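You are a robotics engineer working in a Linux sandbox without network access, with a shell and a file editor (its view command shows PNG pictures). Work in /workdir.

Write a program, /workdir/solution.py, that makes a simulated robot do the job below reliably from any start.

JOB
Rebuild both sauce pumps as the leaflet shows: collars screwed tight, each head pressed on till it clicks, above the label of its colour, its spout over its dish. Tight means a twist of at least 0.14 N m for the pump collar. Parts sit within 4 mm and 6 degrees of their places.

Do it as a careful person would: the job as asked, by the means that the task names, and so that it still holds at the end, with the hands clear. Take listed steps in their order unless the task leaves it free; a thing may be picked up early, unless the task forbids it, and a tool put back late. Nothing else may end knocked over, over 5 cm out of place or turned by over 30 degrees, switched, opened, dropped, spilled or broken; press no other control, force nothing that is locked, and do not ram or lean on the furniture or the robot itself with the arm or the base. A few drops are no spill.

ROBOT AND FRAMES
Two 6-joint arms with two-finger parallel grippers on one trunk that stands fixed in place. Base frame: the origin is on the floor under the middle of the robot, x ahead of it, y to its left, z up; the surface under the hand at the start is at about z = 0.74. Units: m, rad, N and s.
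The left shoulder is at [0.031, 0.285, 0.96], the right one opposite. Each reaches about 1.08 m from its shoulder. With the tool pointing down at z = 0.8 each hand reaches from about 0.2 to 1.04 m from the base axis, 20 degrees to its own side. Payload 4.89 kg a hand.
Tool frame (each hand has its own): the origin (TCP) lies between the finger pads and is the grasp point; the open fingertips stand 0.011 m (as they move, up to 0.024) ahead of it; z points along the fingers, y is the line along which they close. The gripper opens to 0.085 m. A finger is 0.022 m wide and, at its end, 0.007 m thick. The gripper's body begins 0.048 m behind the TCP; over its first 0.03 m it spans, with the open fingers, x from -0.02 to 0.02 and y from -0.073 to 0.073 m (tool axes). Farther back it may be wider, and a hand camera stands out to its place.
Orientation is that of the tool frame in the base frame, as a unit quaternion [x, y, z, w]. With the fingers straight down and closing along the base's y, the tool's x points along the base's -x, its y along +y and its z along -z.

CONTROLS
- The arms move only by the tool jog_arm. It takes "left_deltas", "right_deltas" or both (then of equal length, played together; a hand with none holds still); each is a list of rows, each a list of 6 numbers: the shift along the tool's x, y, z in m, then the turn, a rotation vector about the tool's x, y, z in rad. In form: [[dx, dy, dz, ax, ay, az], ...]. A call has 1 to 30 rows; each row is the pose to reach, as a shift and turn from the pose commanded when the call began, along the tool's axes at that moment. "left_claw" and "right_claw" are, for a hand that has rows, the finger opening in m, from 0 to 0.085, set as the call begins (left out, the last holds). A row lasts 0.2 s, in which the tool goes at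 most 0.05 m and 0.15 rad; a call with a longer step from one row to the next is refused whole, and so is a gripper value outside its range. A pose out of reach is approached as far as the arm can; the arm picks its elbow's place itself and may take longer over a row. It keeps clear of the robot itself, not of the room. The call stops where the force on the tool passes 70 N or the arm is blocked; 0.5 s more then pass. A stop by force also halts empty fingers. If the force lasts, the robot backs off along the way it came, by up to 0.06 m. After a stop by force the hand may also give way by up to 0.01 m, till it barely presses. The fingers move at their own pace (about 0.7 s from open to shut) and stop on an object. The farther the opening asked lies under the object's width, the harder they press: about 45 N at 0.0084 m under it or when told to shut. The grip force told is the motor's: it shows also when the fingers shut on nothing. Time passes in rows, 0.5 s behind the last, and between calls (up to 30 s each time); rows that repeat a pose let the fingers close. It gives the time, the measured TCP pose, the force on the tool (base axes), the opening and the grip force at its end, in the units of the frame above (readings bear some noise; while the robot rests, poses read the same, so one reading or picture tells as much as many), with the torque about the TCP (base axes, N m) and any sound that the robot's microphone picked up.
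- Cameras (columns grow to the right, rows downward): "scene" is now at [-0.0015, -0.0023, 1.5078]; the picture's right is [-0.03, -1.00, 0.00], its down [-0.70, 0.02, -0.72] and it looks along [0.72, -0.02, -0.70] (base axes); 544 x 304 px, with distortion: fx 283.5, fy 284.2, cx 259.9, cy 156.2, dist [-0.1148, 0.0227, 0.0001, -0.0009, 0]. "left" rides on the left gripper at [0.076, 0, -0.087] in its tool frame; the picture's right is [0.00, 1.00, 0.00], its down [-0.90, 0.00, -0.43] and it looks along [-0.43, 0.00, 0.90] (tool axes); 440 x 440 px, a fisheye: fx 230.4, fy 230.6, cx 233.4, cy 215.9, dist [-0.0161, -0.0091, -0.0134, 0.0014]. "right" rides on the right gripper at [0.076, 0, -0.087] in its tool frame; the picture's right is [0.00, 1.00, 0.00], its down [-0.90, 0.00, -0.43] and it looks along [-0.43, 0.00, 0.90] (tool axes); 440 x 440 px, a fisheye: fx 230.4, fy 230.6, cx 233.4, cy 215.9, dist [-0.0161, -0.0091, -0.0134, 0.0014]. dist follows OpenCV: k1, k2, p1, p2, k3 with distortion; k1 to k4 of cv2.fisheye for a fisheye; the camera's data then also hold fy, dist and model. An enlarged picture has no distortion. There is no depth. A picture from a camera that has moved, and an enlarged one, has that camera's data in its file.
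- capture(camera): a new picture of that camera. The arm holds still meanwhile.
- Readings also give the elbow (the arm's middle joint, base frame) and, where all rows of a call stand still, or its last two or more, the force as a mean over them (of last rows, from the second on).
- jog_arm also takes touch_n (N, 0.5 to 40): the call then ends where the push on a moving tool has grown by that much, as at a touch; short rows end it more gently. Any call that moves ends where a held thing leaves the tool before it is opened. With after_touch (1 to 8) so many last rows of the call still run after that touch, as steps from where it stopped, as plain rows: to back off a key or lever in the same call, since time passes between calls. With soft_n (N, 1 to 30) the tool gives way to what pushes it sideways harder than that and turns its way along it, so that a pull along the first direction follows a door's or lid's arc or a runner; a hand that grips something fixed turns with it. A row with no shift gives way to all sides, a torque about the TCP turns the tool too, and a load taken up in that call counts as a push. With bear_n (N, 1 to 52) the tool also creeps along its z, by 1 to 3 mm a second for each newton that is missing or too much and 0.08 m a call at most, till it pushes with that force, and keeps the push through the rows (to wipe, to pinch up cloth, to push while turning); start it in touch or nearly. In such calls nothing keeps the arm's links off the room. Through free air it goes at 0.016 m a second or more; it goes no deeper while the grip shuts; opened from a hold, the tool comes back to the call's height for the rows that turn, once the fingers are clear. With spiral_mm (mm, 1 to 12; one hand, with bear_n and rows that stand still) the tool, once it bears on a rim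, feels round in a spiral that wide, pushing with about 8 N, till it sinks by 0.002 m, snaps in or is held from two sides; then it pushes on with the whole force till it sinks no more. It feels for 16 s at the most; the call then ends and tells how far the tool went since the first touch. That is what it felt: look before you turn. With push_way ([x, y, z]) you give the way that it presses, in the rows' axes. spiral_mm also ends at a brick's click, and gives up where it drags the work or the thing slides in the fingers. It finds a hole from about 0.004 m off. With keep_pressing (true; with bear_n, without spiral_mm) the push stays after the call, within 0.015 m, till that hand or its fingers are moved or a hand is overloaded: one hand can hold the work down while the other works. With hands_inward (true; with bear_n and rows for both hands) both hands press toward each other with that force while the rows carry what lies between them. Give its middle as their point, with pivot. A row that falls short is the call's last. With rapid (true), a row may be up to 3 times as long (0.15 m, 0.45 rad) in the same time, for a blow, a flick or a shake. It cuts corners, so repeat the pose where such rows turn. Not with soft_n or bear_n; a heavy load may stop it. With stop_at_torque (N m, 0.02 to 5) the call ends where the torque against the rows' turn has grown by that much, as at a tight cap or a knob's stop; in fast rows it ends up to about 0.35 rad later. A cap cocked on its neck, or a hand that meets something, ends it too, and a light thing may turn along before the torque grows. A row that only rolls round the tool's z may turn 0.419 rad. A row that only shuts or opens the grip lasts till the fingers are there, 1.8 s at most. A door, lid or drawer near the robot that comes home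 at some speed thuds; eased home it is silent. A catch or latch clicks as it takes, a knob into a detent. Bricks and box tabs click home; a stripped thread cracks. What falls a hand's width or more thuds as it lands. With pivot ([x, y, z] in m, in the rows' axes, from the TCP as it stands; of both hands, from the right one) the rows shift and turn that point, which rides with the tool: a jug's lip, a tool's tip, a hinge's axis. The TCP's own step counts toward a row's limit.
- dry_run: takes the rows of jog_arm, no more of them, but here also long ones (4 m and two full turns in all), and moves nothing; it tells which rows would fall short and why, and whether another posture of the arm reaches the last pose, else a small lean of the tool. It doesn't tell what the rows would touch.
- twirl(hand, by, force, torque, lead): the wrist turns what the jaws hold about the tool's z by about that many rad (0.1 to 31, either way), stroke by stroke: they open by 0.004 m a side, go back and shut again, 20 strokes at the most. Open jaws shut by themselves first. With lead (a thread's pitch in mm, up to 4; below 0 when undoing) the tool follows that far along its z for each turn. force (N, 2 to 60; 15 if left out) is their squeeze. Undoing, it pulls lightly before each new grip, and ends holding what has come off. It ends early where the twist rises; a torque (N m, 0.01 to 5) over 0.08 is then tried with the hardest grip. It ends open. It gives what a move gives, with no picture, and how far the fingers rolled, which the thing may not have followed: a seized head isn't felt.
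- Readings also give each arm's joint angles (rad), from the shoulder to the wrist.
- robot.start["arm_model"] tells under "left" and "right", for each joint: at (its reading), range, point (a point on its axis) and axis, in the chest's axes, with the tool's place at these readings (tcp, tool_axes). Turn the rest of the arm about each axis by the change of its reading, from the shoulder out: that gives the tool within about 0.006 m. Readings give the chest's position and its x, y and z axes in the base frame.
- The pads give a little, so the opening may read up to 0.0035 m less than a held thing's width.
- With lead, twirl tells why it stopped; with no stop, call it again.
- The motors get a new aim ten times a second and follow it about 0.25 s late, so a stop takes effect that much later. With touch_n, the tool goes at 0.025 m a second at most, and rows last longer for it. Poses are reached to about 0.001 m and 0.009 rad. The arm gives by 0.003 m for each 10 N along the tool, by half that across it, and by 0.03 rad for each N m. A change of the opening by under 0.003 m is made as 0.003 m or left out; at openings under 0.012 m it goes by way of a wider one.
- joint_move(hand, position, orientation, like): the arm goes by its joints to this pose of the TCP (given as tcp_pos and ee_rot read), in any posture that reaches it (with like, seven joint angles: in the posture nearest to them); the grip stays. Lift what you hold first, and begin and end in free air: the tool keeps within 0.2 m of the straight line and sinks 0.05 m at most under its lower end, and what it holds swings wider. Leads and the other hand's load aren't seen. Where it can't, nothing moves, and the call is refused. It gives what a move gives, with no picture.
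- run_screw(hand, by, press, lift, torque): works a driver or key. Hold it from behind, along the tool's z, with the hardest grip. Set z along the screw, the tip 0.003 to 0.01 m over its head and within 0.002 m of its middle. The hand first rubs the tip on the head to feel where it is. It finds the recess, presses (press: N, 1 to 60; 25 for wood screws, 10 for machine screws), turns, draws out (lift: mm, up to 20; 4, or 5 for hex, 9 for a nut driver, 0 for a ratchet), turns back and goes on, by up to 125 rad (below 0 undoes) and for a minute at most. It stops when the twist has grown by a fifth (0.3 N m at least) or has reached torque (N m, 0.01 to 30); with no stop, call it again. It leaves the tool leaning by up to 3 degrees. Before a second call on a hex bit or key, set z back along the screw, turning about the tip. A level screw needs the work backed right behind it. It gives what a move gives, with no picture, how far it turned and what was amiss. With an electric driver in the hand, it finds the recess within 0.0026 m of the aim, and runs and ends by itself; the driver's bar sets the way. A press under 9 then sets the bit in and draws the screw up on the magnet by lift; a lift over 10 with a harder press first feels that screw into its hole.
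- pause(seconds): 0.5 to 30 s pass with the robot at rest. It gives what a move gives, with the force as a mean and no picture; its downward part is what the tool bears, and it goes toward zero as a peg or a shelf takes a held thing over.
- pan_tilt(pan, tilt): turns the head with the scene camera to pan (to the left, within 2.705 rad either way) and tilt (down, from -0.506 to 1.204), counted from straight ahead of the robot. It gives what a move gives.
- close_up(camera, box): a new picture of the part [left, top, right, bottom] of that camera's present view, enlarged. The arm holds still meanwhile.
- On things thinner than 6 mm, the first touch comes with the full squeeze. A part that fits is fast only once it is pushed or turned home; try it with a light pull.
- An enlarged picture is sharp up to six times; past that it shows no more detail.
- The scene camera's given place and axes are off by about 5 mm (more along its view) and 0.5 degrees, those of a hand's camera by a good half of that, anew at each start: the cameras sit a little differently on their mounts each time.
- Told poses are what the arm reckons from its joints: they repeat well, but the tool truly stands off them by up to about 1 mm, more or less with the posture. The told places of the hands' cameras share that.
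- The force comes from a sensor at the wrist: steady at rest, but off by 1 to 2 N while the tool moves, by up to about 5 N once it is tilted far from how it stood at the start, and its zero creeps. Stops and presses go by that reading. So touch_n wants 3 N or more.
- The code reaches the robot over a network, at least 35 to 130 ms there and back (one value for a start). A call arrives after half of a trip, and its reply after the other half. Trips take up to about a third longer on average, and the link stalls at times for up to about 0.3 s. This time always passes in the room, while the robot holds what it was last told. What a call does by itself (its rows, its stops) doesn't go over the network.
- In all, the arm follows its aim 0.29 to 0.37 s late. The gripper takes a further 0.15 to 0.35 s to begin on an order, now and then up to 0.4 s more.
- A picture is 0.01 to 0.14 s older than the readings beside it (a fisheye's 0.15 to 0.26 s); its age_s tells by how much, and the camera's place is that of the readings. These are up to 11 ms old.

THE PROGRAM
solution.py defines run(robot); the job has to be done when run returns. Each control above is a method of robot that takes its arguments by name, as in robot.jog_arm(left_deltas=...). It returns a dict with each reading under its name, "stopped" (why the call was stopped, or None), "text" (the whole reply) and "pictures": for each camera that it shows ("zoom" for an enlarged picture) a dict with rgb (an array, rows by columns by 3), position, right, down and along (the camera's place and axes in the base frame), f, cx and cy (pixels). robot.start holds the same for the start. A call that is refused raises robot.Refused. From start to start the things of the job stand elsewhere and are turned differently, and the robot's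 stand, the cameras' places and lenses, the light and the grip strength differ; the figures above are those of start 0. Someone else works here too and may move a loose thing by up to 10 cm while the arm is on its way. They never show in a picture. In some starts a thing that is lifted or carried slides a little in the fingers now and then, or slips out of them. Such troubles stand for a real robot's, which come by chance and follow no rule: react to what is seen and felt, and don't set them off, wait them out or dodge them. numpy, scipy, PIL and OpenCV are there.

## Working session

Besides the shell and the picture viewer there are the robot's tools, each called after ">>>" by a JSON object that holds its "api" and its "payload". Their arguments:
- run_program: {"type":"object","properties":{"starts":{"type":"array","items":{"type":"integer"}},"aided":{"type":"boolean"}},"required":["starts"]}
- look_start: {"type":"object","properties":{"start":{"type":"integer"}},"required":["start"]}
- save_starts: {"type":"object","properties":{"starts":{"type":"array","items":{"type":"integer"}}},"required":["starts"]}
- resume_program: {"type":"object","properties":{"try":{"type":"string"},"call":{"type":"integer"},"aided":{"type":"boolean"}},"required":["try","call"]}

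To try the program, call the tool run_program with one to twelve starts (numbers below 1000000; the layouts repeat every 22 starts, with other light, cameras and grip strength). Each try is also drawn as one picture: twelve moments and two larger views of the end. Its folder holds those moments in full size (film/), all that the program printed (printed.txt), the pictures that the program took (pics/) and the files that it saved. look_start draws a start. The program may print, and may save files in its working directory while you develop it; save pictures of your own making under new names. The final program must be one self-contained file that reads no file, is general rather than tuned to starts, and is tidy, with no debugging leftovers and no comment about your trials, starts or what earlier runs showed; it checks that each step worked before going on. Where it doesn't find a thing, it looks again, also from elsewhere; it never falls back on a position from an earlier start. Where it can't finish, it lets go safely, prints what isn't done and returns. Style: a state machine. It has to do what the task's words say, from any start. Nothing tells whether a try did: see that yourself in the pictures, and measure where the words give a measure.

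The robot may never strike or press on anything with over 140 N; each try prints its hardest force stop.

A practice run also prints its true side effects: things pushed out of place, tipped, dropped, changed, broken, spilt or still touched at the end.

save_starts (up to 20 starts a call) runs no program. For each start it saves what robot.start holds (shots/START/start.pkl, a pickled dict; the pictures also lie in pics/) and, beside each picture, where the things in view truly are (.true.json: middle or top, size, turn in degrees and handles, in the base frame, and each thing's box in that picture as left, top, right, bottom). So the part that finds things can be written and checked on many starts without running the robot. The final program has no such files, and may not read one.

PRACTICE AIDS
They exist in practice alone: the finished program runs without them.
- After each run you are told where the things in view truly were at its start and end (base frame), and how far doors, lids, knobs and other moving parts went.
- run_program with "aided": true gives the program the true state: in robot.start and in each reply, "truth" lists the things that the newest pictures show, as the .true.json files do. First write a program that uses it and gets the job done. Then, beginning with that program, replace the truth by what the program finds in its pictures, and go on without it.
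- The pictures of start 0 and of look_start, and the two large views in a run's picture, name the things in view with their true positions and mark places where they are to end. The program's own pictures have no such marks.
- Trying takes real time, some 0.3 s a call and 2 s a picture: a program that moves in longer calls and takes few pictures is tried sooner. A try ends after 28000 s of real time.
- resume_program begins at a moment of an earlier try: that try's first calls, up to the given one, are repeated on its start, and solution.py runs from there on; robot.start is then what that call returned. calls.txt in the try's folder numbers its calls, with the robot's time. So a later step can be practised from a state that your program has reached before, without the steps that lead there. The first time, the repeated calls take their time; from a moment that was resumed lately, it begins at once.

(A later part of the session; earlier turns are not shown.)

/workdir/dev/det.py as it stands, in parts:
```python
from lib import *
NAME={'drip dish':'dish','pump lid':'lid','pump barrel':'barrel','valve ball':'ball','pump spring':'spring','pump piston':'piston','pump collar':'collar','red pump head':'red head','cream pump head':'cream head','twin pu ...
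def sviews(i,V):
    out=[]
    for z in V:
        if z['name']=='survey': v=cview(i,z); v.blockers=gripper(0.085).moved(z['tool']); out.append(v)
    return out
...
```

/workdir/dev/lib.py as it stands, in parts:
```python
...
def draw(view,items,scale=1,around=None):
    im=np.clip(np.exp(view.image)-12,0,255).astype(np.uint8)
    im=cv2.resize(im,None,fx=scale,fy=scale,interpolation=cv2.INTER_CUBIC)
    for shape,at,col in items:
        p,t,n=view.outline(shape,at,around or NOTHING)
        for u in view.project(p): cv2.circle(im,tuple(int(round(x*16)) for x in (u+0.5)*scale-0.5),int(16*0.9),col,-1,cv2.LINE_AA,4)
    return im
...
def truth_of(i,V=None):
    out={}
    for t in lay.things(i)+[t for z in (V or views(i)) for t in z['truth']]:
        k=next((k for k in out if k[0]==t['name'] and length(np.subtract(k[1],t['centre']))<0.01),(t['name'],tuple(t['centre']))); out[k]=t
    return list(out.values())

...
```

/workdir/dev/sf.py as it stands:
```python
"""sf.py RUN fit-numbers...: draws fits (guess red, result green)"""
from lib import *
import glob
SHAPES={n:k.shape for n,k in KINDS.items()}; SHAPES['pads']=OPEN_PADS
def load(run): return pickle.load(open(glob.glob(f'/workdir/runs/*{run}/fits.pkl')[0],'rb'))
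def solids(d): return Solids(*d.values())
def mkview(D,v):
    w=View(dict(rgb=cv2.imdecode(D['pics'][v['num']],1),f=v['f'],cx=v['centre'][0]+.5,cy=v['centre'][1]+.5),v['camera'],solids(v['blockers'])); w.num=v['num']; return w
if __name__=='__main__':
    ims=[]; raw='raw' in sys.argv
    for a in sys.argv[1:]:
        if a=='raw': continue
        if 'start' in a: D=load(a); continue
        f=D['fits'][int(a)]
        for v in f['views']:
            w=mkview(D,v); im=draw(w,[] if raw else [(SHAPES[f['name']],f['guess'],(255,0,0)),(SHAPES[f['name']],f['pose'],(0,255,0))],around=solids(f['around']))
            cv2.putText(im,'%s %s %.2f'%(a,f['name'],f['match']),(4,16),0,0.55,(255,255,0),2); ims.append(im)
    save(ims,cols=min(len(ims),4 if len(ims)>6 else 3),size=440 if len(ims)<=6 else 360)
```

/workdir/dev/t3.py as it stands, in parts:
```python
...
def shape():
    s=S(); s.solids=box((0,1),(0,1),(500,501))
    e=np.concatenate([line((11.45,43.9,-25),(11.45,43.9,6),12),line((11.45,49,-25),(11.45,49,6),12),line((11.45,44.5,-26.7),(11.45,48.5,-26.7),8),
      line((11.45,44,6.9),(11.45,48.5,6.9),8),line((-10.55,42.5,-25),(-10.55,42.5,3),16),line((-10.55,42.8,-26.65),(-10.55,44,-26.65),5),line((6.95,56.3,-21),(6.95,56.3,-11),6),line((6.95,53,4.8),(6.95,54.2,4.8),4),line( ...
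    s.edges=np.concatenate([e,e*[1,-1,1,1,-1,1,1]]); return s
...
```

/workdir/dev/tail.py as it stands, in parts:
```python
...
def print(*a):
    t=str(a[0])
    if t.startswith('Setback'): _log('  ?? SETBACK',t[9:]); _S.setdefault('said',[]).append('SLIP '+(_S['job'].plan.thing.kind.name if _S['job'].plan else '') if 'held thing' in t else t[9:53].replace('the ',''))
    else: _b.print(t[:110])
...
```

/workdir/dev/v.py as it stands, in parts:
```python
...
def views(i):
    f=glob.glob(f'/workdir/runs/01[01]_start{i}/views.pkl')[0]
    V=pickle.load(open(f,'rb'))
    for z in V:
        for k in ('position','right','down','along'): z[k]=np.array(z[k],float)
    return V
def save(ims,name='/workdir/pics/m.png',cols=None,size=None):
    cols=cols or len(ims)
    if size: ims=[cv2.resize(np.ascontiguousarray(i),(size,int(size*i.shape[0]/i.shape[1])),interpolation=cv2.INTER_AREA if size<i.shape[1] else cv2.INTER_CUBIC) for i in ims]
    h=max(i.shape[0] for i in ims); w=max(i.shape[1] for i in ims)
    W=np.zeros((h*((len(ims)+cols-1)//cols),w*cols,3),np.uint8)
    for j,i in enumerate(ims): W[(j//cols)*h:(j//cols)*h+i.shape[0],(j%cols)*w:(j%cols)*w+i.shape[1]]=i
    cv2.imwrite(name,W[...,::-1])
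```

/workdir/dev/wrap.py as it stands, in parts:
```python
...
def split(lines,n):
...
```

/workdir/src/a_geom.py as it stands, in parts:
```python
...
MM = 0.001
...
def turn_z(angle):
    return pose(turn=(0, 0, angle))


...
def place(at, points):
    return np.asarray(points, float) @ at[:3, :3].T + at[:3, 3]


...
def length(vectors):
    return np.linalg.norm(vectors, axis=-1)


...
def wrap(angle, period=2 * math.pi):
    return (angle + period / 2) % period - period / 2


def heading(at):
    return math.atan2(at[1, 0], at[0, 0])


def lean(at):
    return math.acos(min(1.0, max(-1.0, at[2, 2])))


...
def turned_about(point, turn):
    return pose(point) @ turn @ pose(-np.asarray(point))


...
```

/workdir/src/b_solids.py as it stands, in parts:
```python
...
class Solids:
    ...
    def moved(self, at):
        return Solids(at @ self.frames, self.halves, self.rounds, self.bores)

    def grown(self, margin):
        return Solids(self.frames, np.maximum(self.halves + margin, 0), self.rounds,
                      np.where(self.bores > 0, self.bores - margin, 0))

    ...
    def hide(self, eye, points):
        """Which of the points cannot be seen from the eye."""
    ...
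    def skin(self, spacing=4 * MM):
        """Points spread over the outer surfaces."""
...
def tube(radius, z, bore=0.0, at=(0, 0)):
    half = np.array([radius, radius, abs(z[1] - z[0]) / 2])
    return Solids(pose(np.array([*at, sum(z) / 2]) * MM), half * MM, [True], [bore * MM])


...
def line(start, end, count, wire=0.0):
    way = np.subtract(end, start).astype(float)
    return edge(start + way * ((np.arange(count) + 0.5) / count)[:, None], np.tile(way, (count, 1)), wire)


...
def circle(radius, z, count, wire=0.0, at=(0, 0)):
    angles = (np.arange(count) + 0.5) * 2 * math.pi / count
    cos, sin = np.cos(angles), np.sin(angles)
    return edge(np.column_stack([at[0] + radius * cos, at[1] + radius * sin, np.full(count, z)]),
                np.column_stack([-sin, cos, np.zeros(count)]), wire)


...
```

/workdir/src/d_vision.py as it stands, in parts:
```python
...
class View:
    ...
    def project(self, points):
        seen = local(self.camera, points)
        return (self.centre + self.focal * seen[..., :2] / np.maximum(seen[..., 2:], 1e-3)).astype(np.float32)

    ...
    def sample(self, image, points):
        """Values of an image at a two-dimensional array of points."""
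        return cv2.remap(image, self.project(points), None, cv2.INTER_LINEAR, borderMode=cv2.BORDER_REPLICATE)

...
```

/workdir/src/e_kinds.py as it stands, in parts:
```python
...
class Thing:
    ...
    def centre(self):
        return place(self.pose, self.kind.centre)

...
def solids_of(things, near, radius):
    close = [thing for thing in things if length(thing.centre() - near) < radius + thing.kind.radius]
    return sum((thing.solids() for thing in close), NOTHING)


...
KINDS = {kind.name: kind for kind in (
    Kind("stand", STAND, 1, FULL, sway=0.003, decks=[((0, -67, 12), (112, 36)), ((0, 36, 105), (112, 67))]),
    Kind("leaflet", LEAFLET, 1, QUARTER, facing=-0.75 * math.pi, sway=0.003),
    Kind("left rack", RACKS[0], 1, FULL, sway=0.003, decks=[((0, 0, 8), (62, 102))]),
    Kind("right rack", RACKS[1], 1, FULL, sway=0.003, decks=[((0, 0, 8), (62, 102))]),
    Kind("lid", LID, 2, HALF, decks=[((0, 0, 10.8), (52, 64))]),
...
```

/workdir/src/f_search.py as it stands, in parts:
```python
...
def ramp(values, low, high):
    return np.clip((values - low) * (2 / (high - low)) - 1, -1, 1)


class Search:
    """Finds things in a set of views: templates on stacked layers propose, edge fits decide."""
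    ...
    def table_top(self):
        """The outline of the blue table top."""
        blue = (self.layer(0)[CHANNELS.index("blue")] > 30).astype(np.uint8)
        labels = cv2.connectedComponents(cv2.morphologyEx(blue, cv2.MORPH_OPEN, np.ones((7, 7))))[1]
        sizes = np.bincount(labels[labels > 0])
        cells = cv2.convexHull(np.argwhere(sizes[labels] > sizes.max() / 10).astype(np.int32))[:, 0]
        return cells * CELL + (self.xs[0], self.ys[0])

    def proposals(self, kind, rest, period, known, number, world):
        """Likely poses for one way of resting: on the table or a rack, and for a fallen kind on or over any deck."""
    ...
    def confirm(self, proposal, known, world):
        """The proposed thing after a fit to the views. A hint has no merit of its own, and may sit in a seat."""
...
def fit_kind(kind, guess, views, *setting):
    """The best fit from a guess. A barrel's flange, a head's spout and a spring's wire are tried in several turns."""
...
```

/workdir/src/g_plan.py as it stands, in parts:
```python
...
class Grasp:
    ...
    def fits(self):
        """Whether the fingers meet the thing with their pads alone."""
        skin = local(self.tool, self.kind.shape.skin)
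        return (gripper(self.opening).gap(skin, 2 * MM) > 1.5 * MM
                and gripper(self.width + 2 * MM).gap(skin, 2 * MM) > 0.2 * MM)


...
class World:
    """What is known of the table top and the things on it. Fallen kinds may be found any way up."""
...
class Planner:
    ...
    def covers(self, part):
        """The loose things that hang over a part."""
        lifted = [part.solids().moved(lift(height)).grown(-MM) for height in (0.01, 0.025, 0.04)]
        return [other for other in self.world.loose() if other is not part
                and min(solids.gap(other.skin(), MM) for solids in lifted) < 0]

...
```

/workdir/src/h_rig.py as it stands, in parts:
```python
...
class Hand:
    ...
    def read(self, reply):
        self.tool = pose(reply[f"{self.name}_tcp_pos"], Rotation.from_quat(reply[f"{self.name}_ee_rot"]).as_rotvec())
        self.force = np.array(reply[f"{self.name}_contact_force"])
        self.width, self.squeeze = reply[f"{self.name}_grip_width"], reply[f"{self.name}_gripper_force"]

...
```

View /workdir/pics/m.png

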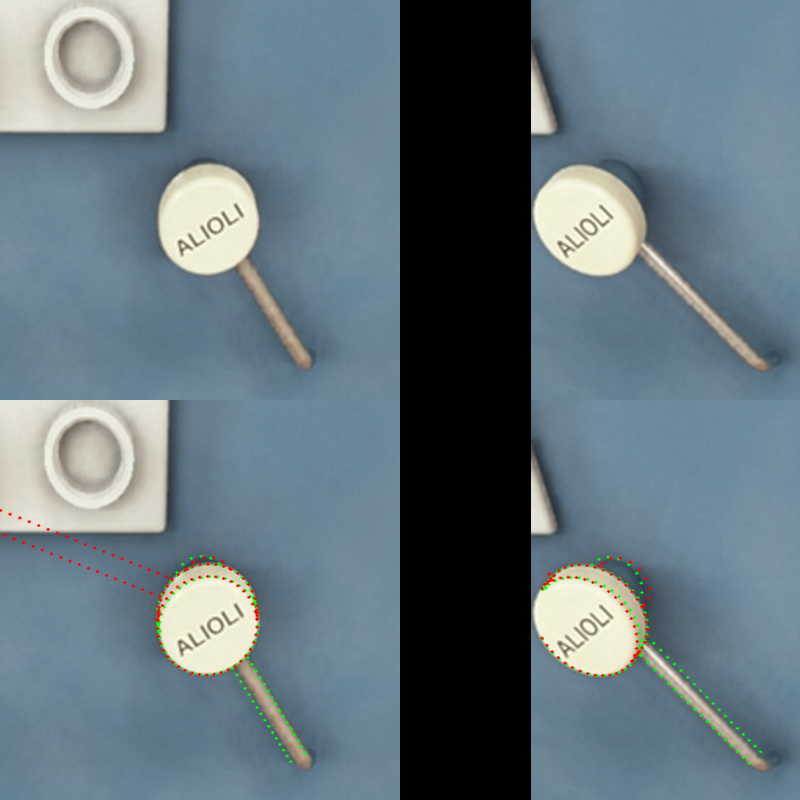

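```bash
cd /workdir && cat src/c_shapes.py; sed -n '/^class Shape/,$p' src/b_solids.py; sed -n '/^def circle/,/^class Shape/p' src/b_solids.py | head -70
```

```text
class Shape:
    """What a thing takes up and the edges it shows, in its own frame: z up, origin underneath."""

    def __init__(self, solids, edges, spacing=4 * MM, **colours):
        self.solids = sum(solids, NOTHING)
        self.edges = np.concatenate(edges)
        self.colours = {name: np.concatenate(rows)[:, :3] for name, rows in colours.items()}
        self.skin = self.solids.skin(spacing)
        self.core = self.solids.grown(-2.5 * MM).skin(2 * spacing)


def sides(radius, z, count):
    return line((0, 0, z[0]), (0, 0, z[1]), count, radius)


def rack_shape(flip):
    cups = [(21, 33, 17, (31.5 * flip, 75)), (17, 16, 13, (-32.5 * flip, 75)), (9, 11, 6, (-32.5 * flip, 4)),
            (7, 20, 0, (31.5 * flip, 4)), (10, 18, 0, (-32.5 * flip, -71)), (5.5, 32, 0, (-32.5 * flip, -71)),
            (6, 12, 0, (39.5 * flip, -81))]
    return Shape([box((-62, 62), (-102, 102), (0, 8))] + [tube(r, (8, top), bore, at) for r, top, bore, at in cups],
                 [oblong((-61.5, 61.5), (-102, 102), 7, 20)]
                 + [circle(bore or r, top, 16, at=at) for r, top, bore, at in cups],
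                 light=[line((0, -20, 8), (0, 60, 8), 3), oblong((-54, 54), (-94, 94), 8, 5)])


def head_shape(colour):
    return Shape([tube(19.8, (30, 43.5)), tube(17.3, (43.5, 46)), tube(11, (0, 30)),
                  bar((0, -11, 21.5), (0, -98, 21.5), 4), bar((0, -98, 21.5), (0, -100, 6), 4)],
                 [circle(17.35, 43.5, 40, 2.5), circle(20, 31.3, 40), sides(20, (32, 43), 4), sides(11, (1, 24), 6),
                  circle(11, 0, 16), circle(7.3, 0, 16), line((0, -14, 21.5), (0, -92, 21.5), 20, 3.95)],
                 **{colour: [circle(16, 37, 12)]})


def coil_shape(phase):
    """The spring's wire, for close views. Its closed end turns are sampled more densely."""
    turns = np.concatenate([np.arange(0, 1, 1 / 30), np.arange(1, 8, 1 / 10), np.arange(8, 9, 1 / 30)])
    angles, z = turns * 2 * math.pi + phase, np.interp(turns, (0, 1, 8, 9), (1, 3, 47, 49))
    x, y = 10.15 * np.cos(angles), 10.15 * np.sin(angles)
    return Shape([tube(9, (3, 47))],
                 [edge(np.column_stack([x, y, z]), np.column_stack([-y, x, np.gradient(z, angles)]), 0.97)])


DISH = Shape([tube(26.2, (13, 17), 23.7), tube(24.5, (3, 13), 23.2), tube(23.7, (0, 3))],
             [circle(26.2, 17, 48), circle(23.7, 17, 48), circle(21.75, 3.1, 24), circle(23.3, 0.3, 36)],
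             dark=[circle(10, 12, 4), circle(20, 15, 10)])
LID = Shape([box((-52, 52), (-64, 64), (7, 10.8), 16), box((-44, 44), (-54, 54), (0, 7), 20),
             box((-20, 20), (19, 24), (11, 26)), box((-20, 20), (-24, -19), (11, 26))],
            [oblong((-52, 52), (-64, 64), 10.8, 24), circle(16, 10.8, 32),
             line((-20, 24, 26), (20, 24, 26), 8), line((-20, -24, 26), (20, -24, 26), 8)],
            light=[circle(35, 11, 4), oblong((-45, 45), (-57, 57), 11, 4)])
BARREL = Shape([tube(15, (8, 120), 12), tube(14.2, (120, 122), 13.3), tube(11, (0, 8)),
                box((-18, 18), (-18, 18), (88, 92.7), 12)],
               [circle(14.4, 122.3, 32), circle(13.35, 122.3, 32), oblong((-18, 18), (-18, 18), 92.7, 10),
                sides(15.5, (10, 85), 14), circle(15.5, 7.2, 24), sides(15.2, (95, 118), 4)],
               light=[circle(20, 91, 4)] + [circle(13, z, 4) for z in (15, 45, 110)])
BALL = Shape([tube(7.2, (4, 12)), tube(4.5, (1.2, 14.8)), tube(1.5, (0, 16))], [globe(8, 8, 34)],
             spot=[circle(3, 9, 4)], glint=[circle(0.5, 13, 4)])
SPRING = Shape([tube(11.2, (0, 49.5), 9.7)],
               [circle(11.1, 49, 32), circle(9.7, 49.5, 32), circle(11.1, 0.8, 32), sides(11.05, (3, 47), 16)],
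               wiry=[circle(7, z, 4) for z in (5, 15, 25, 35, 45)])
COILS = [coil_shape(step * math.pi / 5) for step in range(10)]
PISTON = Shape([tube(11.3, (2, 18.7)), tube(9.5, (0, 2)), tube(6, (18.7, 87.3)), tube(4.7, (87.3, 89.3))],
               [circle(4.8, 89.3, 20), circle(5.95, 87.3, 16), circle(11.4, 18.7, 28), circle(11.4, 11, 28),
                circle(11.7, 7, 28), sides(6, (22, 85), 12), sides(11.25, (3, 18), 6)],
               dark=[circle(8.5, 14, 6)], light=[circle(1.5, 87, 3)])
COLLAR = Shape([tube(20.7, (0, 14), 16.6), tube(20.7, (14, 17.3), 6.6)],
               [circle(20.95, 17.4, 90), circle(6.7, 17.4, 40), circle(20.95, 0.5, 45), circle(16.8, 0, 60),
                sides(20.95, (1, 16.5), 12)],
               dark=[circle(11, 17, 6), circle(17, 17, 8)])
CREAM_HEAD, RED_HEAD = head_shape("light"), head_shape("red")
LEAFLET = Shape([box((-210, 210), (0, 3), (3, 297)).moved(turn_x(-0.47)), box((-210, 210), (137, 195), (0, 265))],
                [line((-210, 0, 2), (210, 0, 2), 40)] + [line((x, 0, 2), (x, 60, 120), 8) for x in (-210, 210)],
                spacing=12 * MM, light=[line((-30, y, 2 * y), (x, y, 2 * y), 4) for y in (3, 40) for x in (210, -210)],
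                blue=[line((-210, -8, 0), (210, -8, 0), 7)] + [line((x, 0, 0), (x, 30, 0), 5) for x in (-222, 222)])
STAND = Shape([box((-112, 112), (-31, -22), (0, 105)), box((-112, 112), (94, 103), (0, 105)),
               box((-112, -102), (-22, 94), (0, 105)), box((102, 112), (-22, 94), (0, 105)),
               box((-10, 10), (-22, 94), (0, 105)), box((-112, 112), (-103, 94), (0, 12)),
               tube(29.5, (12, 15), 26, (-56, -66.5)), tube(29.5, (12, 15), 26, (56, -66.5))],
              [oblong((-112, 112), (-31, 103), 104.7, 20), oblong((-102, -10), (-22, 94), 104.7, 12),
               oblong((10, 102), (-22, 94), 104.7, 12), line((-112, -103, 11.5), (112, -103, 11.5), 20),
               line((-112, -103, 11.5), (-112, -31, 11.5), 10), line((112, -103, 11.5), (112, -31, 11.5), 10)]
              + [circle(radius, 14.5, 24, at=(x, -66.5)) for x in (-56, 56) for radius in (26.5, 29.5)],
              spacing=6 * MM,
              light=[line((0, 0, 105), (0, 90, 105), 5), oblong((-107, 107), (-26.5, 98.5), 105, 5),
                     line((-100, -96, 12), (100, -96, 12), 6)])
RACKS = [rack_shape(1), rack_shape(-1)]
def circle(radius, z, count, wire=0.0, at=(0, 0)):
    angles = (np.arange(count) + 0.5) * 2 * math.pi / count
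    cos, sin = np.cos(angles), np.sin(angles)
    return edge(np.column_stack([at[0] + radius * cos, at[1] + radius * sin, np.full(count, z)]),
                np.column_stack([-sin, cos, np.zeros(count)]), wire)


def globe(radius, z, count):
    """A sphere's contour, as wires through its middle in directions that spread evenly."""
    rise, angles = (np.arange(count) + 0.5) / count * 0.6, np.arange(count) * math.pi * (3 - math.sqrt(5))
    flat = np.sqrt(1 - rise ** 2)
    return edge(np.tile((0.0, 0.0, z), (count, 1)),
                np.column_stack([flat * np.cos(angles), flat * np.sin(angles), rise]), radius)
```

```bash
cd /workdir/dev && cat > headturn.py <<'E'
from det import *
def run(i):
    V=views(i); T=[t for t in truth_of(i,V) if t['name'] in NAME]
    k=pickle.load(open(f'/tmp/detbak/det_{i}.pkl','rb'))[1]
    S=Search(sviews(i,V),(0.5,-0.78),(1.3,0.78)); W=World(); W.top=S.table_top(); out=''
    for name in ('red head','cream head'):
        kind=KINDS[name]; known=[Thing(KINDS[n],P,s) for n,P,s in k if list(KINDS).index(n)<list(KINDS).index(name)]
        P0=[P for n,P,s in k if n==name][0]; good=[];bad=[]
        for p in S.proposals(kind,*kind.rests[0],known,1,W):
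            for c in S.confirm(p,known,W):
                (good if length(c.centre()-place(P0,kind.centre))<.012 else bad).append((c.score,p.score,math.degrees(wrap(heading(c.pose)-heading(P0)))))
        g=max(good,default=(0,0,0)); b=max(bad,default=(0,0,0))
        out+=' | %s good %.2f (merit %.2f) bad %.2f (%.2f @%4.0f) margin %5.2f'%(name[:3],g[0],g[1],b[0],b[1],b[2],g[0]-b[0])
    print('%2d'%i,out,flush=True)
for i in map(int,sys.argv[1:]): run(i)
E
(OMP_NUM_THREADS=1 python headturn.py 0 1 2 3 4 5 6 7 8 9 > /tmp/a.txt & OMP_NUM_THREADS=1 python headturn.py 10 11 12 13 14 15 16 17 18 19 > /tmp/b.txt; wait); cat /tmp/a.txt /tmp/b.txt; cat headyaw.py
```

```text
 0  | red good 0.59 (merit 0.68) bad 0.43 (0.53 @-107) margin  0.15 | cre good 0.63 (merit 0.67) bad 0.53 (0.57 @ 155) margin  0.11
 1  | red good 0.63 (merit 0.69) bad 0.47 (0.55 @ 132) margin  0.16 | cre good 0.60 (merit 0.71) bad 0.51 (0.58 @-143) margin  0.10
 2  | red good 0.63 (merit 0.71) bad 0.47 (0.57 @-159) margin  0.16 | cre good 0.57 (merit 0.62) bad 0.53 (0.59 @ -44) margin  0.05
 3  | red good 0.55 (merit 0.66) bad 0.45 (0.58 @-120) margin  0.10 | cre good 0.59 (merit 0.66) bad 0.53 (0.59 @ 156) margin  0.06
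 4  | red good 0.55 (merit 0.67) bad 0.47 (0.55 @ -52) margin  0.09 | cre good 0.59 (merit 0.68) bad 0.52 (0.60 @  44) margin  0.07
 5  | red good 0.56 (merit 0.63) bad 0.48 (0.55 @-151) margin  0.08 | cre good 0.66 (merit 0.73) bad 0.55 (0.62 @-146) margin  0.11
 6  | red good 0.59 (merit 0.70) bad 0.49 (0.61 @ 164) margin  0.10 | cre good 0.00 (merit 0.00) bad 0.33 (0.50 @-104) margin -0.33
 7  | red good 0.57 (merit 0.63) bad 0.54 (0.62 @  73) margin  0.03 | cre good 0.59 (merit 0.70) bad 0.47 (0.58 @ -58) margin  0.12
 8  | red good 0.56 (merit 0.72) bad 0.49 (0.60 @-174) margin  0.06 | cre good 0.60 (merit 0.65) bad 0.50 (0.53 @  51) margin  0.10
 9  | red good 0.56 (merit 0.65) bad 0.49 (0.60 @ 114) margin  0.06 | cre good 0.55 (merit 0.67) bad 0.54 (0.55 @-100) margin  0.02
10  | red good 0.52 (merit 0.66) bad 0.45 (0.58 @ 126) margin  0.06 | cre good 0.52 (merit 0.60) bad 0.46 (0.55 @ 152) margin  0.06
11  | red good 0.61 (merit 0.71) bad 0.45 (0.56 @  48) margin  0.15 | cre good 0.51 (merit 0.55) bad 0.49 (0.55 @ -66) margin  0.02
12  | red good 0.55 (merit 0.67) bad 0.48 (0.57 @-140) margin  0.07 | cre good 0.59 (merit 0.65) bad 0.56 (0.62 @-107) margin  0.02
13  | red good 0.50 (merit 0.67) bad 0.45 (0.57 @ 134) margin  0.05 | cre good 0.69 (merit 0.73) bad 0.55 (0.62 @ -90) margin  0.14
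14  | red good 0.63 (merit 0.71) bad 0.49 (0.59 @ -99) margin  0.13 | cre good 0.53 (merit 0.60) bad 0.54 (0.57 @-143) margin -0.00
15  | red good 0.60 (merit 0.71) bad 0.52 (0.62 @ 175) margin  0.07 | cre good 0.50 (merit 0.57) bad 0.41 (0.49 @  62) margin  0.09
16  | red good 0.56 (merit 0.66) bad 0.47 (0.59 @-136) margin  0.08 | cre good 0.62 (merit 0.64) bad 0.51 (0.54 @ 166) margin  0.11
17  | red good 0.50 (merit 0.64) bad 0.42 (0.56 @ -65) margin  0.09 | cre good 0.47 (merit 0.61) bad 0.47 (0.64 @ -21) margin  0.00
18  | red good 0.57 (merit 0.74) bad 0.50 (0.62 @ 180) margin  0.08 | cre good 0.60 (merit 0.68) bad 0.51 (0.59 @ -93) margin  0.08
19  | red good 0.55 (merit 0.68) bad 0.46 (0.55 @  60) margin  0.10 | cre good 0.64 (merit 0.68) bad 0.54 (0.58 @-175) margin  0.09
"""refits recorded head fits with several twists"""
from sf import *
import os
out=[]
for path in sorted(glob.glob('/workdir/runs/0[12]*_start*/fits.pkl'))[int(sys.argv[1])::2]:
    run=path.split('/')[-2]
    if int(run[:3])<18: continue
    D=pickle.load(open(path,'rb')); seen=set()
    for k,f in enumerate(D['fits']):
        if 'head' not in f['name'] or len(f['views'])!=1 or (f['views'][0]['num']) in seen or f['guess'][2,2]<0.95: continue
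        seen.add(f['views'][0]['num'])
        T=[t for t in f['truth'] if t['name']==f['name'].replace(' ',' pump ')]
        if not T or T[0].get('tilt',0)>8 or length(place(f['guess'],np.array((0,-42,23))*MM)-T[0]['centre'])>0.012: continue
        V=[mkview(D,v) for v in f['views']]; row=[]
        for base in (0,0.11,-0.11):
            r=[]
            for tw in (0,0.11,-0.11,):
                F=Fit(SHAPES[f['name']],f['guess']@turn_z(base+tw),V,f['play'],f['pivot'],solids(f['around']),f['reach'])
                r.append((F.score,F.match,F.count,math.degrees(wrap(heading(F.pose)-math.radians(T[0]['yaw'])))))
            row.append(r)
        out.append((run,k,f['state'],np.array(row)))
pickle.dump(out,open(f'/tmp/hy{sys.argv[1]}.pkl','wb'))
```

```bash
cd /workdir && python - <<'E'
p='src/c_shapes.py'; s=open(p).read()
s=s.replace("""                 **{colour: [circle(16, 37, 12)]})""","""                 **{colour: [circle(16, 37, 12)], "spot": [line((0, -30, 21.5), (0, -96, 21.5), 10)]})""")
open(p,'w').write(s)
E
cd dev; (OMP_NUM_THREADS=1 python headturn.py 0 1 2 3 4 5 6 7 8 9 > /tmp/a.txt & OMP_NUM_THREADS=1 python headturn.py 10 11 12 13 14 15 16 17 18 19 > /tmp/b.txt; wait); cat /tmp/a.txt /tmp/b.txt; cat sf.py; ls ../runs | wc -l; du -sh ../runs
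```

```text
 0  | red good 0.61 (merit 0.72) bad 0.32 (0.43 @  93) margin  0.29 | cre good 0.63 (merit 0.67) bad 0.35 (0.49 @  92) margin  0.28
 1  | red good 0.65 (merit 0.73) bad 0.38 (0.38 @-112) margin  0.27 | cre good 0.60 (merit 0.70) bad 0.35 (0.50 @ -13) margin  0.25
 2  | red good 0.64 (merit 0.74) bad 0.41 (0.44 @ 158) margin  0.24 | cre good 0.57 (merit 0.62) bad 0.32 (0.46 @  64) margin  0.25
 3  | red good 0.53 (merit 0.61) bad 0.37 (0.40 @-120) margin  0.16 | cre good 0.56 (merit 0.59) bad 0.35 (0.48 @  78) margin  0.21
 4  | red good 0.52 (merit 0.60) bad 0.40 (0.44 @ -55) margin  0.12 | cre good 0.59 (merit 0.68) bad 0.33 (0.46 @ 155) margin  0.26
 5  | red good 0.54 (merit 0.58) bad 0.42 (0.43 @ -93) margin  0.12 | cre good 0.66 (merit 0.73) bad 0.43 (0.44 @ 136) margin  0.22
 6  | red good 0.59 (merit 0.72) bad 0.41 (0.44 @ 163) margin  0.18 | cre good 0.00 (merit 0.00) bad 0.33 (0.47 @ -99) margin -0.33
 7  | red good 0.58 (merit 0.65) bad 0.51 (0.56 @  73) margin  0.07 | cre good 0.53 (merit 0.58) bad 0.34 (0.48 @-118) margin  0.20
 8  | red good 0.57 (merit 0.73) bad 0.41 (0.44 @-143) margin  0.16 | cre good 0.59 (merit 0.62) bad 0.32 (0.48 @ 167) margin  0.27
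 9  | red good 0.55 (merit 0.64) bad 0.44 (0.49 @ 114) margin  0.11 | cre good 0.55 (merit 0.67) bad 0.33 (0.46 @ -30) margin  0.22
10  | red good 0.51 (merit 0.65) bad 0.40 (0.45 @  85) margin  0.11 | cre good 0.52 (merit 0.59) bad 0.37 (0.49 @ -10) margin  0.15
11  | red good 0.62 (merit 0.74) bad 0.39 (0.40 @-170) margin  0.24 | cre good 0.49 (merit 0.57) bad 0.43 (0.44 @ -66) margin  0.06
12  | red good 0.56 (merit 0.69) bad 0.39 (0.39 @-141) margin  0.16 | cre good 0.53 (merit 0.55) bad 0.51 (0.51 @-107) margin  0.02
13  | red good 0.50 (merit 0.67) bad 0.38 (0.43 @ 134) margin  0.12 | cre good 0.69 (merit 0.73) bad 0.51 (0.55 @ -90) margin  0.18
14  | red good 0.63 (merit 0.72) bad 0.39 (0.39 @ -98) margin  0.24 | cre good 0.53 (merit 0.59) bad 0.49 (0.54 @ 160) margin  0.04
15  | red good 0.61 (merit 0.73) bad 0.48 (0.55 @-145) margin  0.12 | cre good 0.47 (merit 0.50) bad 0.35 (0.48 @ -40) margin  0.11
16  | red good 0.57 (merit 0.68) bad 0.40 (0.45 @-136) margin  0.16 | cre good 0.63 (merit 0.65) bad 0.39 (0.49 @  87) margin  0.24
17  | red good 0.52 (merit 0.67) bad 0.36 (0.44 @ -65) margin  0.16 | cre good 0.45 (merit 0.56) bad 0.40 (0.53 @ -28) margin  0.04
18  | red good 0.57 (merit 0.74) bad 0.40 (0.43 @ 180) margin  0.17 | cre good 0.59 (merit 0.67) bad 0.46 (0.48 @ -93) margin  0.13
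19  | red good 0.56 (merit 0.69) bad 0.34 (0.35 @ 170) margin  0.22 | cre good 0.64 (merit 0.68) bad 0.49 (0.48 @-128) margin  0.15
"""sf.py RUN fit-numbers...: draws fits (guess red, result green)"""
from lib import *
import glob
SHAPES={n:k.shape for n,k in KINDS.items()}; SHAPES['pads']=OPEN_PADS
def load(run): return pickle.load(open(glob.glob(f'/workdir/runs/*{run}/fits.pkl')[0],'rb'))
def solids(d): return Solids(*d.values())
def mkview(D,v):
    w=View(dict(rgb=cv2.imdecode(D['pics'][v['num']],1),f=v['f'],cx=v['centre'][0]+.5,cy=v['centre'][1]+.5),v['camera'],solids(v['blockers'])); w.num=v['num']; return w
if __name__=='__main__':
    ims=[]; raw='raw' in sys.argv
    for a in sys.argv[1:]:
        if a=='raw': continue
        if 'start' in a: D=load(a); continue
        f=D['fits'][int(a)]
        for v in f['views']:
            w=mkview(D,v); im=draw(w,[] if raw else [(SHAPES[f['name']],f['guess'],(255,0,0)),(SHAPES[f['name']],f['pose'],(0,255,0))],around=solids(f['around']))
            cv2.putText(im,'%s %s %.2f'%(a,f['name'],f['match']),(4,16),0,0.55,(255,255,0),2); ims.append(im)
    save(ims,cols=min(len(ims),4 if len(ims)>6 else 3),size=440 if len(ims)<=6 else 360)
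122
12G	../runs
```

```bash
cd /workdir/dev && cat > headwrong.py <<'E'
"""recorded close fits of upright heads: how do wrong headings match?"""
from sf import *
out=[]
for path in sorted(glob.glob('/workdir/runs/02*_start*/fits.pkl'))[int(sys.argv[1])::2]:
    run=path.split('/')[-2]
    D=pickle.load(open(path,'rb')); seen=set()
    for k,f in enumerate(D['fits']):
        if 'head' not in f['name'] or len(f['views'])!=1 or (f['views'][0]['num']) in seen or f['guess'][2,2]<0.95: continue
        seen.add(f['views'][0]['num'])
        T=[t for t in f['truth'] if t['name']==f['name'].replace(' ',' pump ')]
        if T and (T[0].get('tilt',0)>8 or length(place(f['guess'],np.array((0,-42,23))*MM)-T[0]['centre'])>0.012): continue
        V=[mkview(D,v) for v in f['views']]; r=[]
        for tw in (0,0.5,-0.5,1.3,-1.3,2.2,-2.2,3.1):
            F=fit_kind(KINDS[f['name']],f['guess']@turn_z(tw),V,f['play'],f['pivot'] if f['pivot'] is None or f['state']=='aim' else turned_about(f['guess'][:3,3],turn_z(tw))@f['pivot'],solids(f['around']),f['reach'])
            r.append((F.score,F.match,F.count))
        out.append((run,k,f['state'],np.array(r)))
pickle.dump(out,open(f'/tmp/hw{sys.argv[1]}.pkl','wb'))
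E
time (OMP_NUM_THREADS=1 python headwrong.py 0 & OMP_NUM_THREADS=1 python headwrong.py 1; wait); python - <<'E'
import pickle,numpy as np
O=pickle.load(open('/tmp/hw0.pkl','rb'))+pickle.load(open('/tmp/hw1.pkl','rb'))
for st in ('approach','aim','inspect'):
    A=np.array([o[3] for o in O if o[2]==st]); print(st,len(A),'true match pct',np.percentile(A[:,0,1],[0,5,50]).round(2),'wrong match pct',np.percentile(A[:,1:,1],[10,50,90,100]).round(2),'share passing',(A[:,1:,1]>.225).mean().round(2))
E
grep -n "def trust" -B8 -A10 ../src/g_plan.py
```

```text
approach 90 true match pct [0.15 0.28 0.53] wrong match pct [0.24 0.35 0.49 0.57] share passing 0.92
aim 104 true match pct [0.02 0.11 0.44] wrong match pct [0.13 0.29 0.49 0.78] share passing 0.71
inspect 90 true match pct [0.02 0.06 0.56] wrong match pct [0.26 0.36 0.49 0.66] share passing 0.93
169-
170-    def doubt(self, *things):
171-        """Note things that were not as the search had them; if that happens again, they may lie any way up."""
172-        for thing in things:
173-            if any(other.kind is thing.kind for other in self.doubted):
174-                self.fallen.add(thing.kind)
175-            self.doubted.append(copy.copy(thing))
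176-
177:    def trust(self, thing):
178-        """A credit for turning up as it was seen before, a debit for where it was sought in vain."""
179-        seen, doubted = (sum(other.kind is thing.kind and length(other.centre() - thing.centre()) < 0.008
180-                             and abs(lean(other.pose) - lean(thing.pose)) < 0.5 for other in others)
181-                         for others in (self.things, self.doubted))
182-        return -0.08 * doubted if doubted else 0.04 * seen
183-
184-    def move_stand(self, at):
185-        change = at @ inverse(self.stand.pose)
186-        for thing in [self.stand, *self.seated()]:
187-            thing.pose = rigid(change @ thing.pose)
real	1m2.905s
user	1m55.682s
sys	0m1.852s
```

```bash
cd /workdir/dev && sed -n 1,80p ../src/a_geom.py | grep -n "^def " ; grep -n "def hide" -A22 ../src/b_solids.py; cat > bar.py <<'E'
from sf import *
from det import sviews, NAME
TW=np.arange(-120,120)*math.pi/120
SAMPLES=np.array([place(turn_z(t),np.array([(x,-y,21.5) for y in range(28,96,5) for x in (-8,-2,0,2,8)])*MM) for t in TW])
def support(at,views,around,lo=.08,hi=.25):
    pts=place(at,SAMPLES); mid=pts[:,2::5]; tot=[];cnt=[]
    knob=tube(19.8,(30,46)).moved(at)
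    for v in views:
        c=v.sample(cv2.GaussianBlur(v.image,(0,0),0.8),pts).reshape(len(TW),-1,5,3)
        con=np.sqrt(np.maximum(((c[:,:,1:4]-c[:,:,:1])*(c[:,:,1:4]-c[:,:,4:])).sum(-1),0)).max(-1)
        shown=v.covers(mid)&~(knob+v.blockers+around).grown(2*MM).hide(v.eye,mid.reshape(-1,3)).reshape(len(TW),-1)
        tot.append((ramp(con,lo,hi)*shown).sum(1)); cnt.append(shown.sum(1))
    s=np.sum(tot,0)/(np.sum(cnt,0)+6)
    s=(s+np.roll(s,1)+np.roll(s,-1))/3
    return s,np.sum(cnt,0)
def judge(s,c,true):
    d=np.abs(wrap(TW-true)); near=d<.2
    k=np.flatnonzero(near)[s[near].argmax()]
    return s[k],math.degrees(wrap(TW[k]-true)),s[~near].max(),c[d.argmin()]
if __name__=='__main__':
  out=[]
  for path in sorted(glob.glob('/workdir/runs/0[12]*_start*/fits.pkl'))[int(sys.argv[1])::2]:
    run=path.split('/')[-2]
    if int(run[:3])<18: continue
    D=pickle.load(open(path,'rb')); seen=set()
    for k,f in enumerate(D['fits']):
        if 'head' not in f['name'] or len(f['views'])!=1 or (f['views'][0]['num']) in seen or f['guess'][2,2]<0.95: continue
        seen.add(f['views'][0]['num'])
        T=[t for t in f['truth'] if t['name']==f['name'].replace(' ',' pump ')]
        if T and (T[0].get('tilt',0)>8 or length(place(f['guess'],np.array((0,-42,23))*MM)-T[0]['centre'])>0.012): continue
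        if f['match']<.2: continue
        V=[mkview(D,v) for v in f['views']]; t0=time.time()
        true=wrap(math.radians(T[0]['yaw'])-heading(f['pose'])) if T else 0.0
        out.append((run,k,f['state'],bool(T),[judge(*support(f['pose'],V,solids(f['around']),lo,hi),true) for lo,hi in ((.08,.25),(.15,.35),(.04,.15))],time.time()-t0))
  for i in range(int(sys.argv[1]),20,2):
    V=views(i); T=[t for t in truth_of(i,V) if t['name'] in NAME]; k=pickle.load(open(f'/tmp/detbak/det_{i}.pkl','rb'))[1]; SV=sviews(i,V)
    for name in ('red head','cream head'):
        kind=KINDS[name]; known=[Thing(KINDS[n],P,s) for n,P,s in k if list(KINDS).index(n)<list(KINDS).index(name)]
        th=[Thing(kind,P,s) for n,P,s in k if n==name][0]
        if lean(th.pose)>.5: continue
        t=[t for t in T if NAME[t['name']]==name]; true=wrap(math.radians(t[0]['yaw'])-heading(th.pose)) if t else 0.0
        vs=[v for v in SV if v.covers(th.skin()[::7]).mean()>.3]; t0=time.time()
        out.append((str(i),name,'survey',bool(t),[judge(*support(th.pose,vs,solids_of(known,th.centre(),.17),lo,hi),true) for lo,hi in ((.08,.25),(.15,.35),(.04,.15))],time.time()-t0))
  pickle.dump(out,open(f'/tmp/bar{sys.argv[1]}.pkl','wb'))
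E
time (OMP_NUM_THREADS=1 python bar.py 0 & OMP_NUM_THREADS=1 python bar.py 1; wait); cat > barsum.py <<'E'
import pickle,numpy as np
O=pickle.load(open('/tmp/bar0.pkl','rb'))+pickle.load(open('/tmp/bar1.pkl','rb'))
for st in ('survey','approach','aim','inspect'):
    o=[x for x in O if x[2]==st]; A=np.array([x[4] for x in o]); print(st,len(A),'time %.2f'%np.mean([x[5] for x in o]))
    for j in range(A.shape[1]):
        a=A[:,j]; print('   true',np.percentile(a[:,0],[0,5,25,50]).round(2),'false',np.percentile(a[:,2],[50,90,100]).round(2),'margin',np.percentile(a[:,0]-a[:,2],[0,5,25,50]).round(2),'err',np.percentile(abs(a[:,1]),[50,95,100]).round(1),'shown',np.percentile(a[:,3],[0,5,25]))
    print('   worst',[(x[0],x[1],np.round(x[4][0],2).tolist()) for x in sorted(o,key=lambda x:x[4][0][0]-x[4][0][2])[:4]])
E
python barsum.py
```

```text
31:def pose(shift=(0, 0, 0), turn=(0, 0, 0)):
38:def frame(origin, x, y, z):
44:def turn_x(angle):
48:def turn_y(angle):
52:def turn_z(angle):
56:def lift(height):
60:def inverse(at):
67:def place(at, points):
71:def local(at, points):
75:def rotation_vector(at):
79:def rigid(at):
53:    def hide(self, eye, points):
54-        """Which of the points cannot be seen from the eye."""
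55-        start = self._inside(points)
56-        way = self._inside(eye[None]) - start + 1e-9
57-        half = self.halves[:, None]
58-        ends = np.stack([(-half - start) / way, (half - start) / way])
59-        enter, leave = ends.min(axis=0).max(axis=2), ends.max(axis=0).min(axis=2)
60-        rate = (way[..., :2] ** 2).sum(axis=2)
61-        middle = -(start[..., :2] * way[..., :2]).sum(axis=2) / rate
62-        miss = (start[..., :2] ** 2).sum(axis=2) / rate - middle ** 2
63-        outer = np.where(self.rounds[:, None], np.sqrt(np.maximum(half[..., 0] ** 2 / rate - miss, 0)), np.inf)
64-        inner = np.sqrt(np.maximum(self.bores[:, None] ** 2 / rate - miss, 0))
65-        enter = np.maximum(np.maximum(enter, middle - outer), 0)
66-        leave = np.minimum(np.minimum(leave, middle + outer), 1)
67-        return ((enter < leave) & ((enter < middle - inner) | (leave > middle + inner))).any(axis=0)
68-
69-    def skin(self, spacing=4 * MM):
70-        """Points spread over the outer surfaces."""
71-        out = []
72-        for at, half, is_round in zip(self.frames, self.halves, self.rounds):
73-            axes = [np.linspace(-1, 1, 2 + int(2 * h / spacing)) for h in half]
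74-            grid = np.stack(np.meshgrid(*axes), axis=-1).reshape(-1, 3)
75-            grid = grid[np.abs(grid).max(axis=1) == 1]
survey 39 time 0.14
   true [0.38 0.5  0.72 0.82] false [0.04 0.3  0.78] margin [-0.26  0.21  0.54  0.71] err [0.9 4.3 4.5] shown [14. 24. 27.]
   true [0.07 0.28 0.66 0.81] false [-0.13  0.2   0.75] margin [-0.49  0.23  0.6   0.87] err [0.9 5.9 6. ] shown [14. 24. 27.]
   true [0.44 0.59 0.76 0.82] false [0.19 0.44 0.81] margin [-0.19  0.19  0.41  0.58] err [1.2 4.5 4.7] shown [14. 24. 27.]
   worst [('17', 'cream head', [0.52, 0.68, 0.78, 27.0]), ('7', 'cream head', [0.54, -4.36, 0.33, 41.0]), ('7', 'red head', [0.8, -0.66, 0.59, 24.0]), ('2', 'cream head', [0.82, -0.71, 0.42, 27.0])]
approach 126 time 0.06
   true [0.   0.52 0.68 0.7 ] false [0.15 0.45 0.7 ] margin [-0.42  0.    0.38  0.5 ] err [1.1 4.6 7.1] shown [ 0.   8.5 14. ]
   true [0.   0.48 0.63 0.7 ] false [0.09 0.41 0.7 ] margin [-0.42  0.    0.4   0.57] err [0.7 4.5 4.5] shown [ 0.   8.5 14. ]
   true [0.   0.54 0.7  0.7 ] false [0.25 0.53 0.7 ] margin [-0.55  0.    0.32  0.42] err [1.5 6.  8.7] shown [ 0.   8.5 14. ]
   worst [('023_start69', 484, [0.0, -3.0, 0.42, 0.0]), ('021_start53', 195, [0.5, 0.0, 0.65, 14.0]), ('023_start75', 401, [0.52, -0.35, 0.65, 14.0]), ('024_start83', 353, [0.59, 0.39, 0.7, 14.0])]
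aim 125 time 0.03
   true [0.   0.27 0.47 0.62] false [0.35 0.54 0.67] margin [-0.44 -0.23  0.12  0.26] err [ 1.7 10.  10.8] shown [ 0.   6.2 11. ]
   true [-0.06  0.09  0.41  0.56] false [0.24 0.49 0.64] margin [-0.55 -0.34  0.1   0.27] err [ 1.5 10.  10.8] shown [ 0.   6.2 11. ]
   true [0.   0.34 0.51 0.65] false [0.41 0.57 0.68] margin [-0.42 -0.2   0.09  0.21] err [ 2.2 10.5 10.8] shown [ 0.   6.2 11. ]
   worst [('019_start39', 205, [0.06, 0.0, 0.5, 14.0]), ('020_start48', 287, [0.28, -10.5, 0.67, 14.0]), ('024_start83', 362, [0.18, 10.5, 0.56, 14.0]), ('021_start50', 208, [0.09, -10.5, 0.43, 14.0])]
inspect 114 time 0.11
   true [0.24 0.38 0.57 0.64] false [0.26 0.45 0.6 ] margin [-0.18  0.    0.2   0.36] err [1.4 4.9 7.9] shown [ 7.   12.95 14.  ]
   true [0.09 0.26 0.45 0.6 ] false [0.13 0.38 0.57] margin [-0.32 -0.07  0.21  0.42] err [1.4 4.7 9. ] shown [ 7.   12.95 14.  ]
   true [0.35 0.49 0.62 0.69] false [0.35 0.52 0.63] margin [-0.16  0.04  0.19  0.29] err [ 1.5  6.4 11.4] shown [ 7.   12.95 14.  ]
   worst [('023_start70', 493, [0.3, -1.78, 0.48, 14.0]), ('018_start27', 498, [0.38, 1.5, 0.47, 14.0]), ('023_start75', 414, [0.24, 1.45, 0.29, 14.0]), ('021_start53', 212, [0.28, 1.6, 0.33, 14.0])]
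real	0m17.568s
user	0m30.703s
sys	0m1.828s
```

```bash
cd /workdir/dev && cat > barshow.py <<'E'
from bar import *
ims=[]
def show(at,vs,around,shape):
    s,c=support(at,vs,around); far=np.abs(TW)>.2; t=TW[far][s[far].argmax()]
    for v in vs[:2]:
        im=draw(v,[(shape,at,(0,255,0)),(shape,at@turn_z(t),(255,0,0))],2); u=v.project(at[None,:3,3]+(0,0,.02))[0]
        r=int(min(440,.12*v.focal/length(v.eye-at[:3,3])*2)); pad=cv2.copyMakeBorder(im,900,900,900,900,0); x,y=int(u[0]*2)+900,int(u[1]*2)+900
        ims.append(cv2.resize(pad[y-r:y+r,x-r:x+r],(440,440),interpolation=cv2.INTER_AREA))
for i,name in ((17,'cream head'),(7,'red head')):
    V=views(i); k=pickle.load(open(f'/tmp/detbak/det_{i}.pkl','rb'))[1]; SV=sviews(i,V); kind=KINDS[name]
    known=[Thing(KINDS[n],P,s) for n,P,s in k if list(KINDS).index(n)<list(KINDS).index(name)]; th=[Thing(kind,P,s) for n,P,s in k if n==name][0]
    print([(t['centre'],t['yaw']) for t in truth_of(i,V) if NAME.get(t['name'])==name],th.centre(),math.degrees(heading(th.pose)))
    show(th.pose,[v for v in SV if v.covers(th.skin()[::7]).mean()>.3],solids_of(known,th.centre(),.17),kind.shape)
for run,k in (('023_start69',484),('021_start53',195),('023_start75',401),('024_start83',353)):
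    D=load(run); f=D['fits'][k]; show(f['pose'],[mkview(D,v) for v in f['views']],solids(f['around']),SHAPES[f['name']])
save(ims,cols=4,size=400)
E
OMP_NUM_THREADS=1 python barshow.py
```

```text
[([0.703, 0.35, 0.765], 23.0)] [0.7  0.35 0.76] 23.677984778207687
[([0.982, -0.322, 0.763], 91.0)] [ 0.98 -0.32  0.76] 90.34045160568124
```

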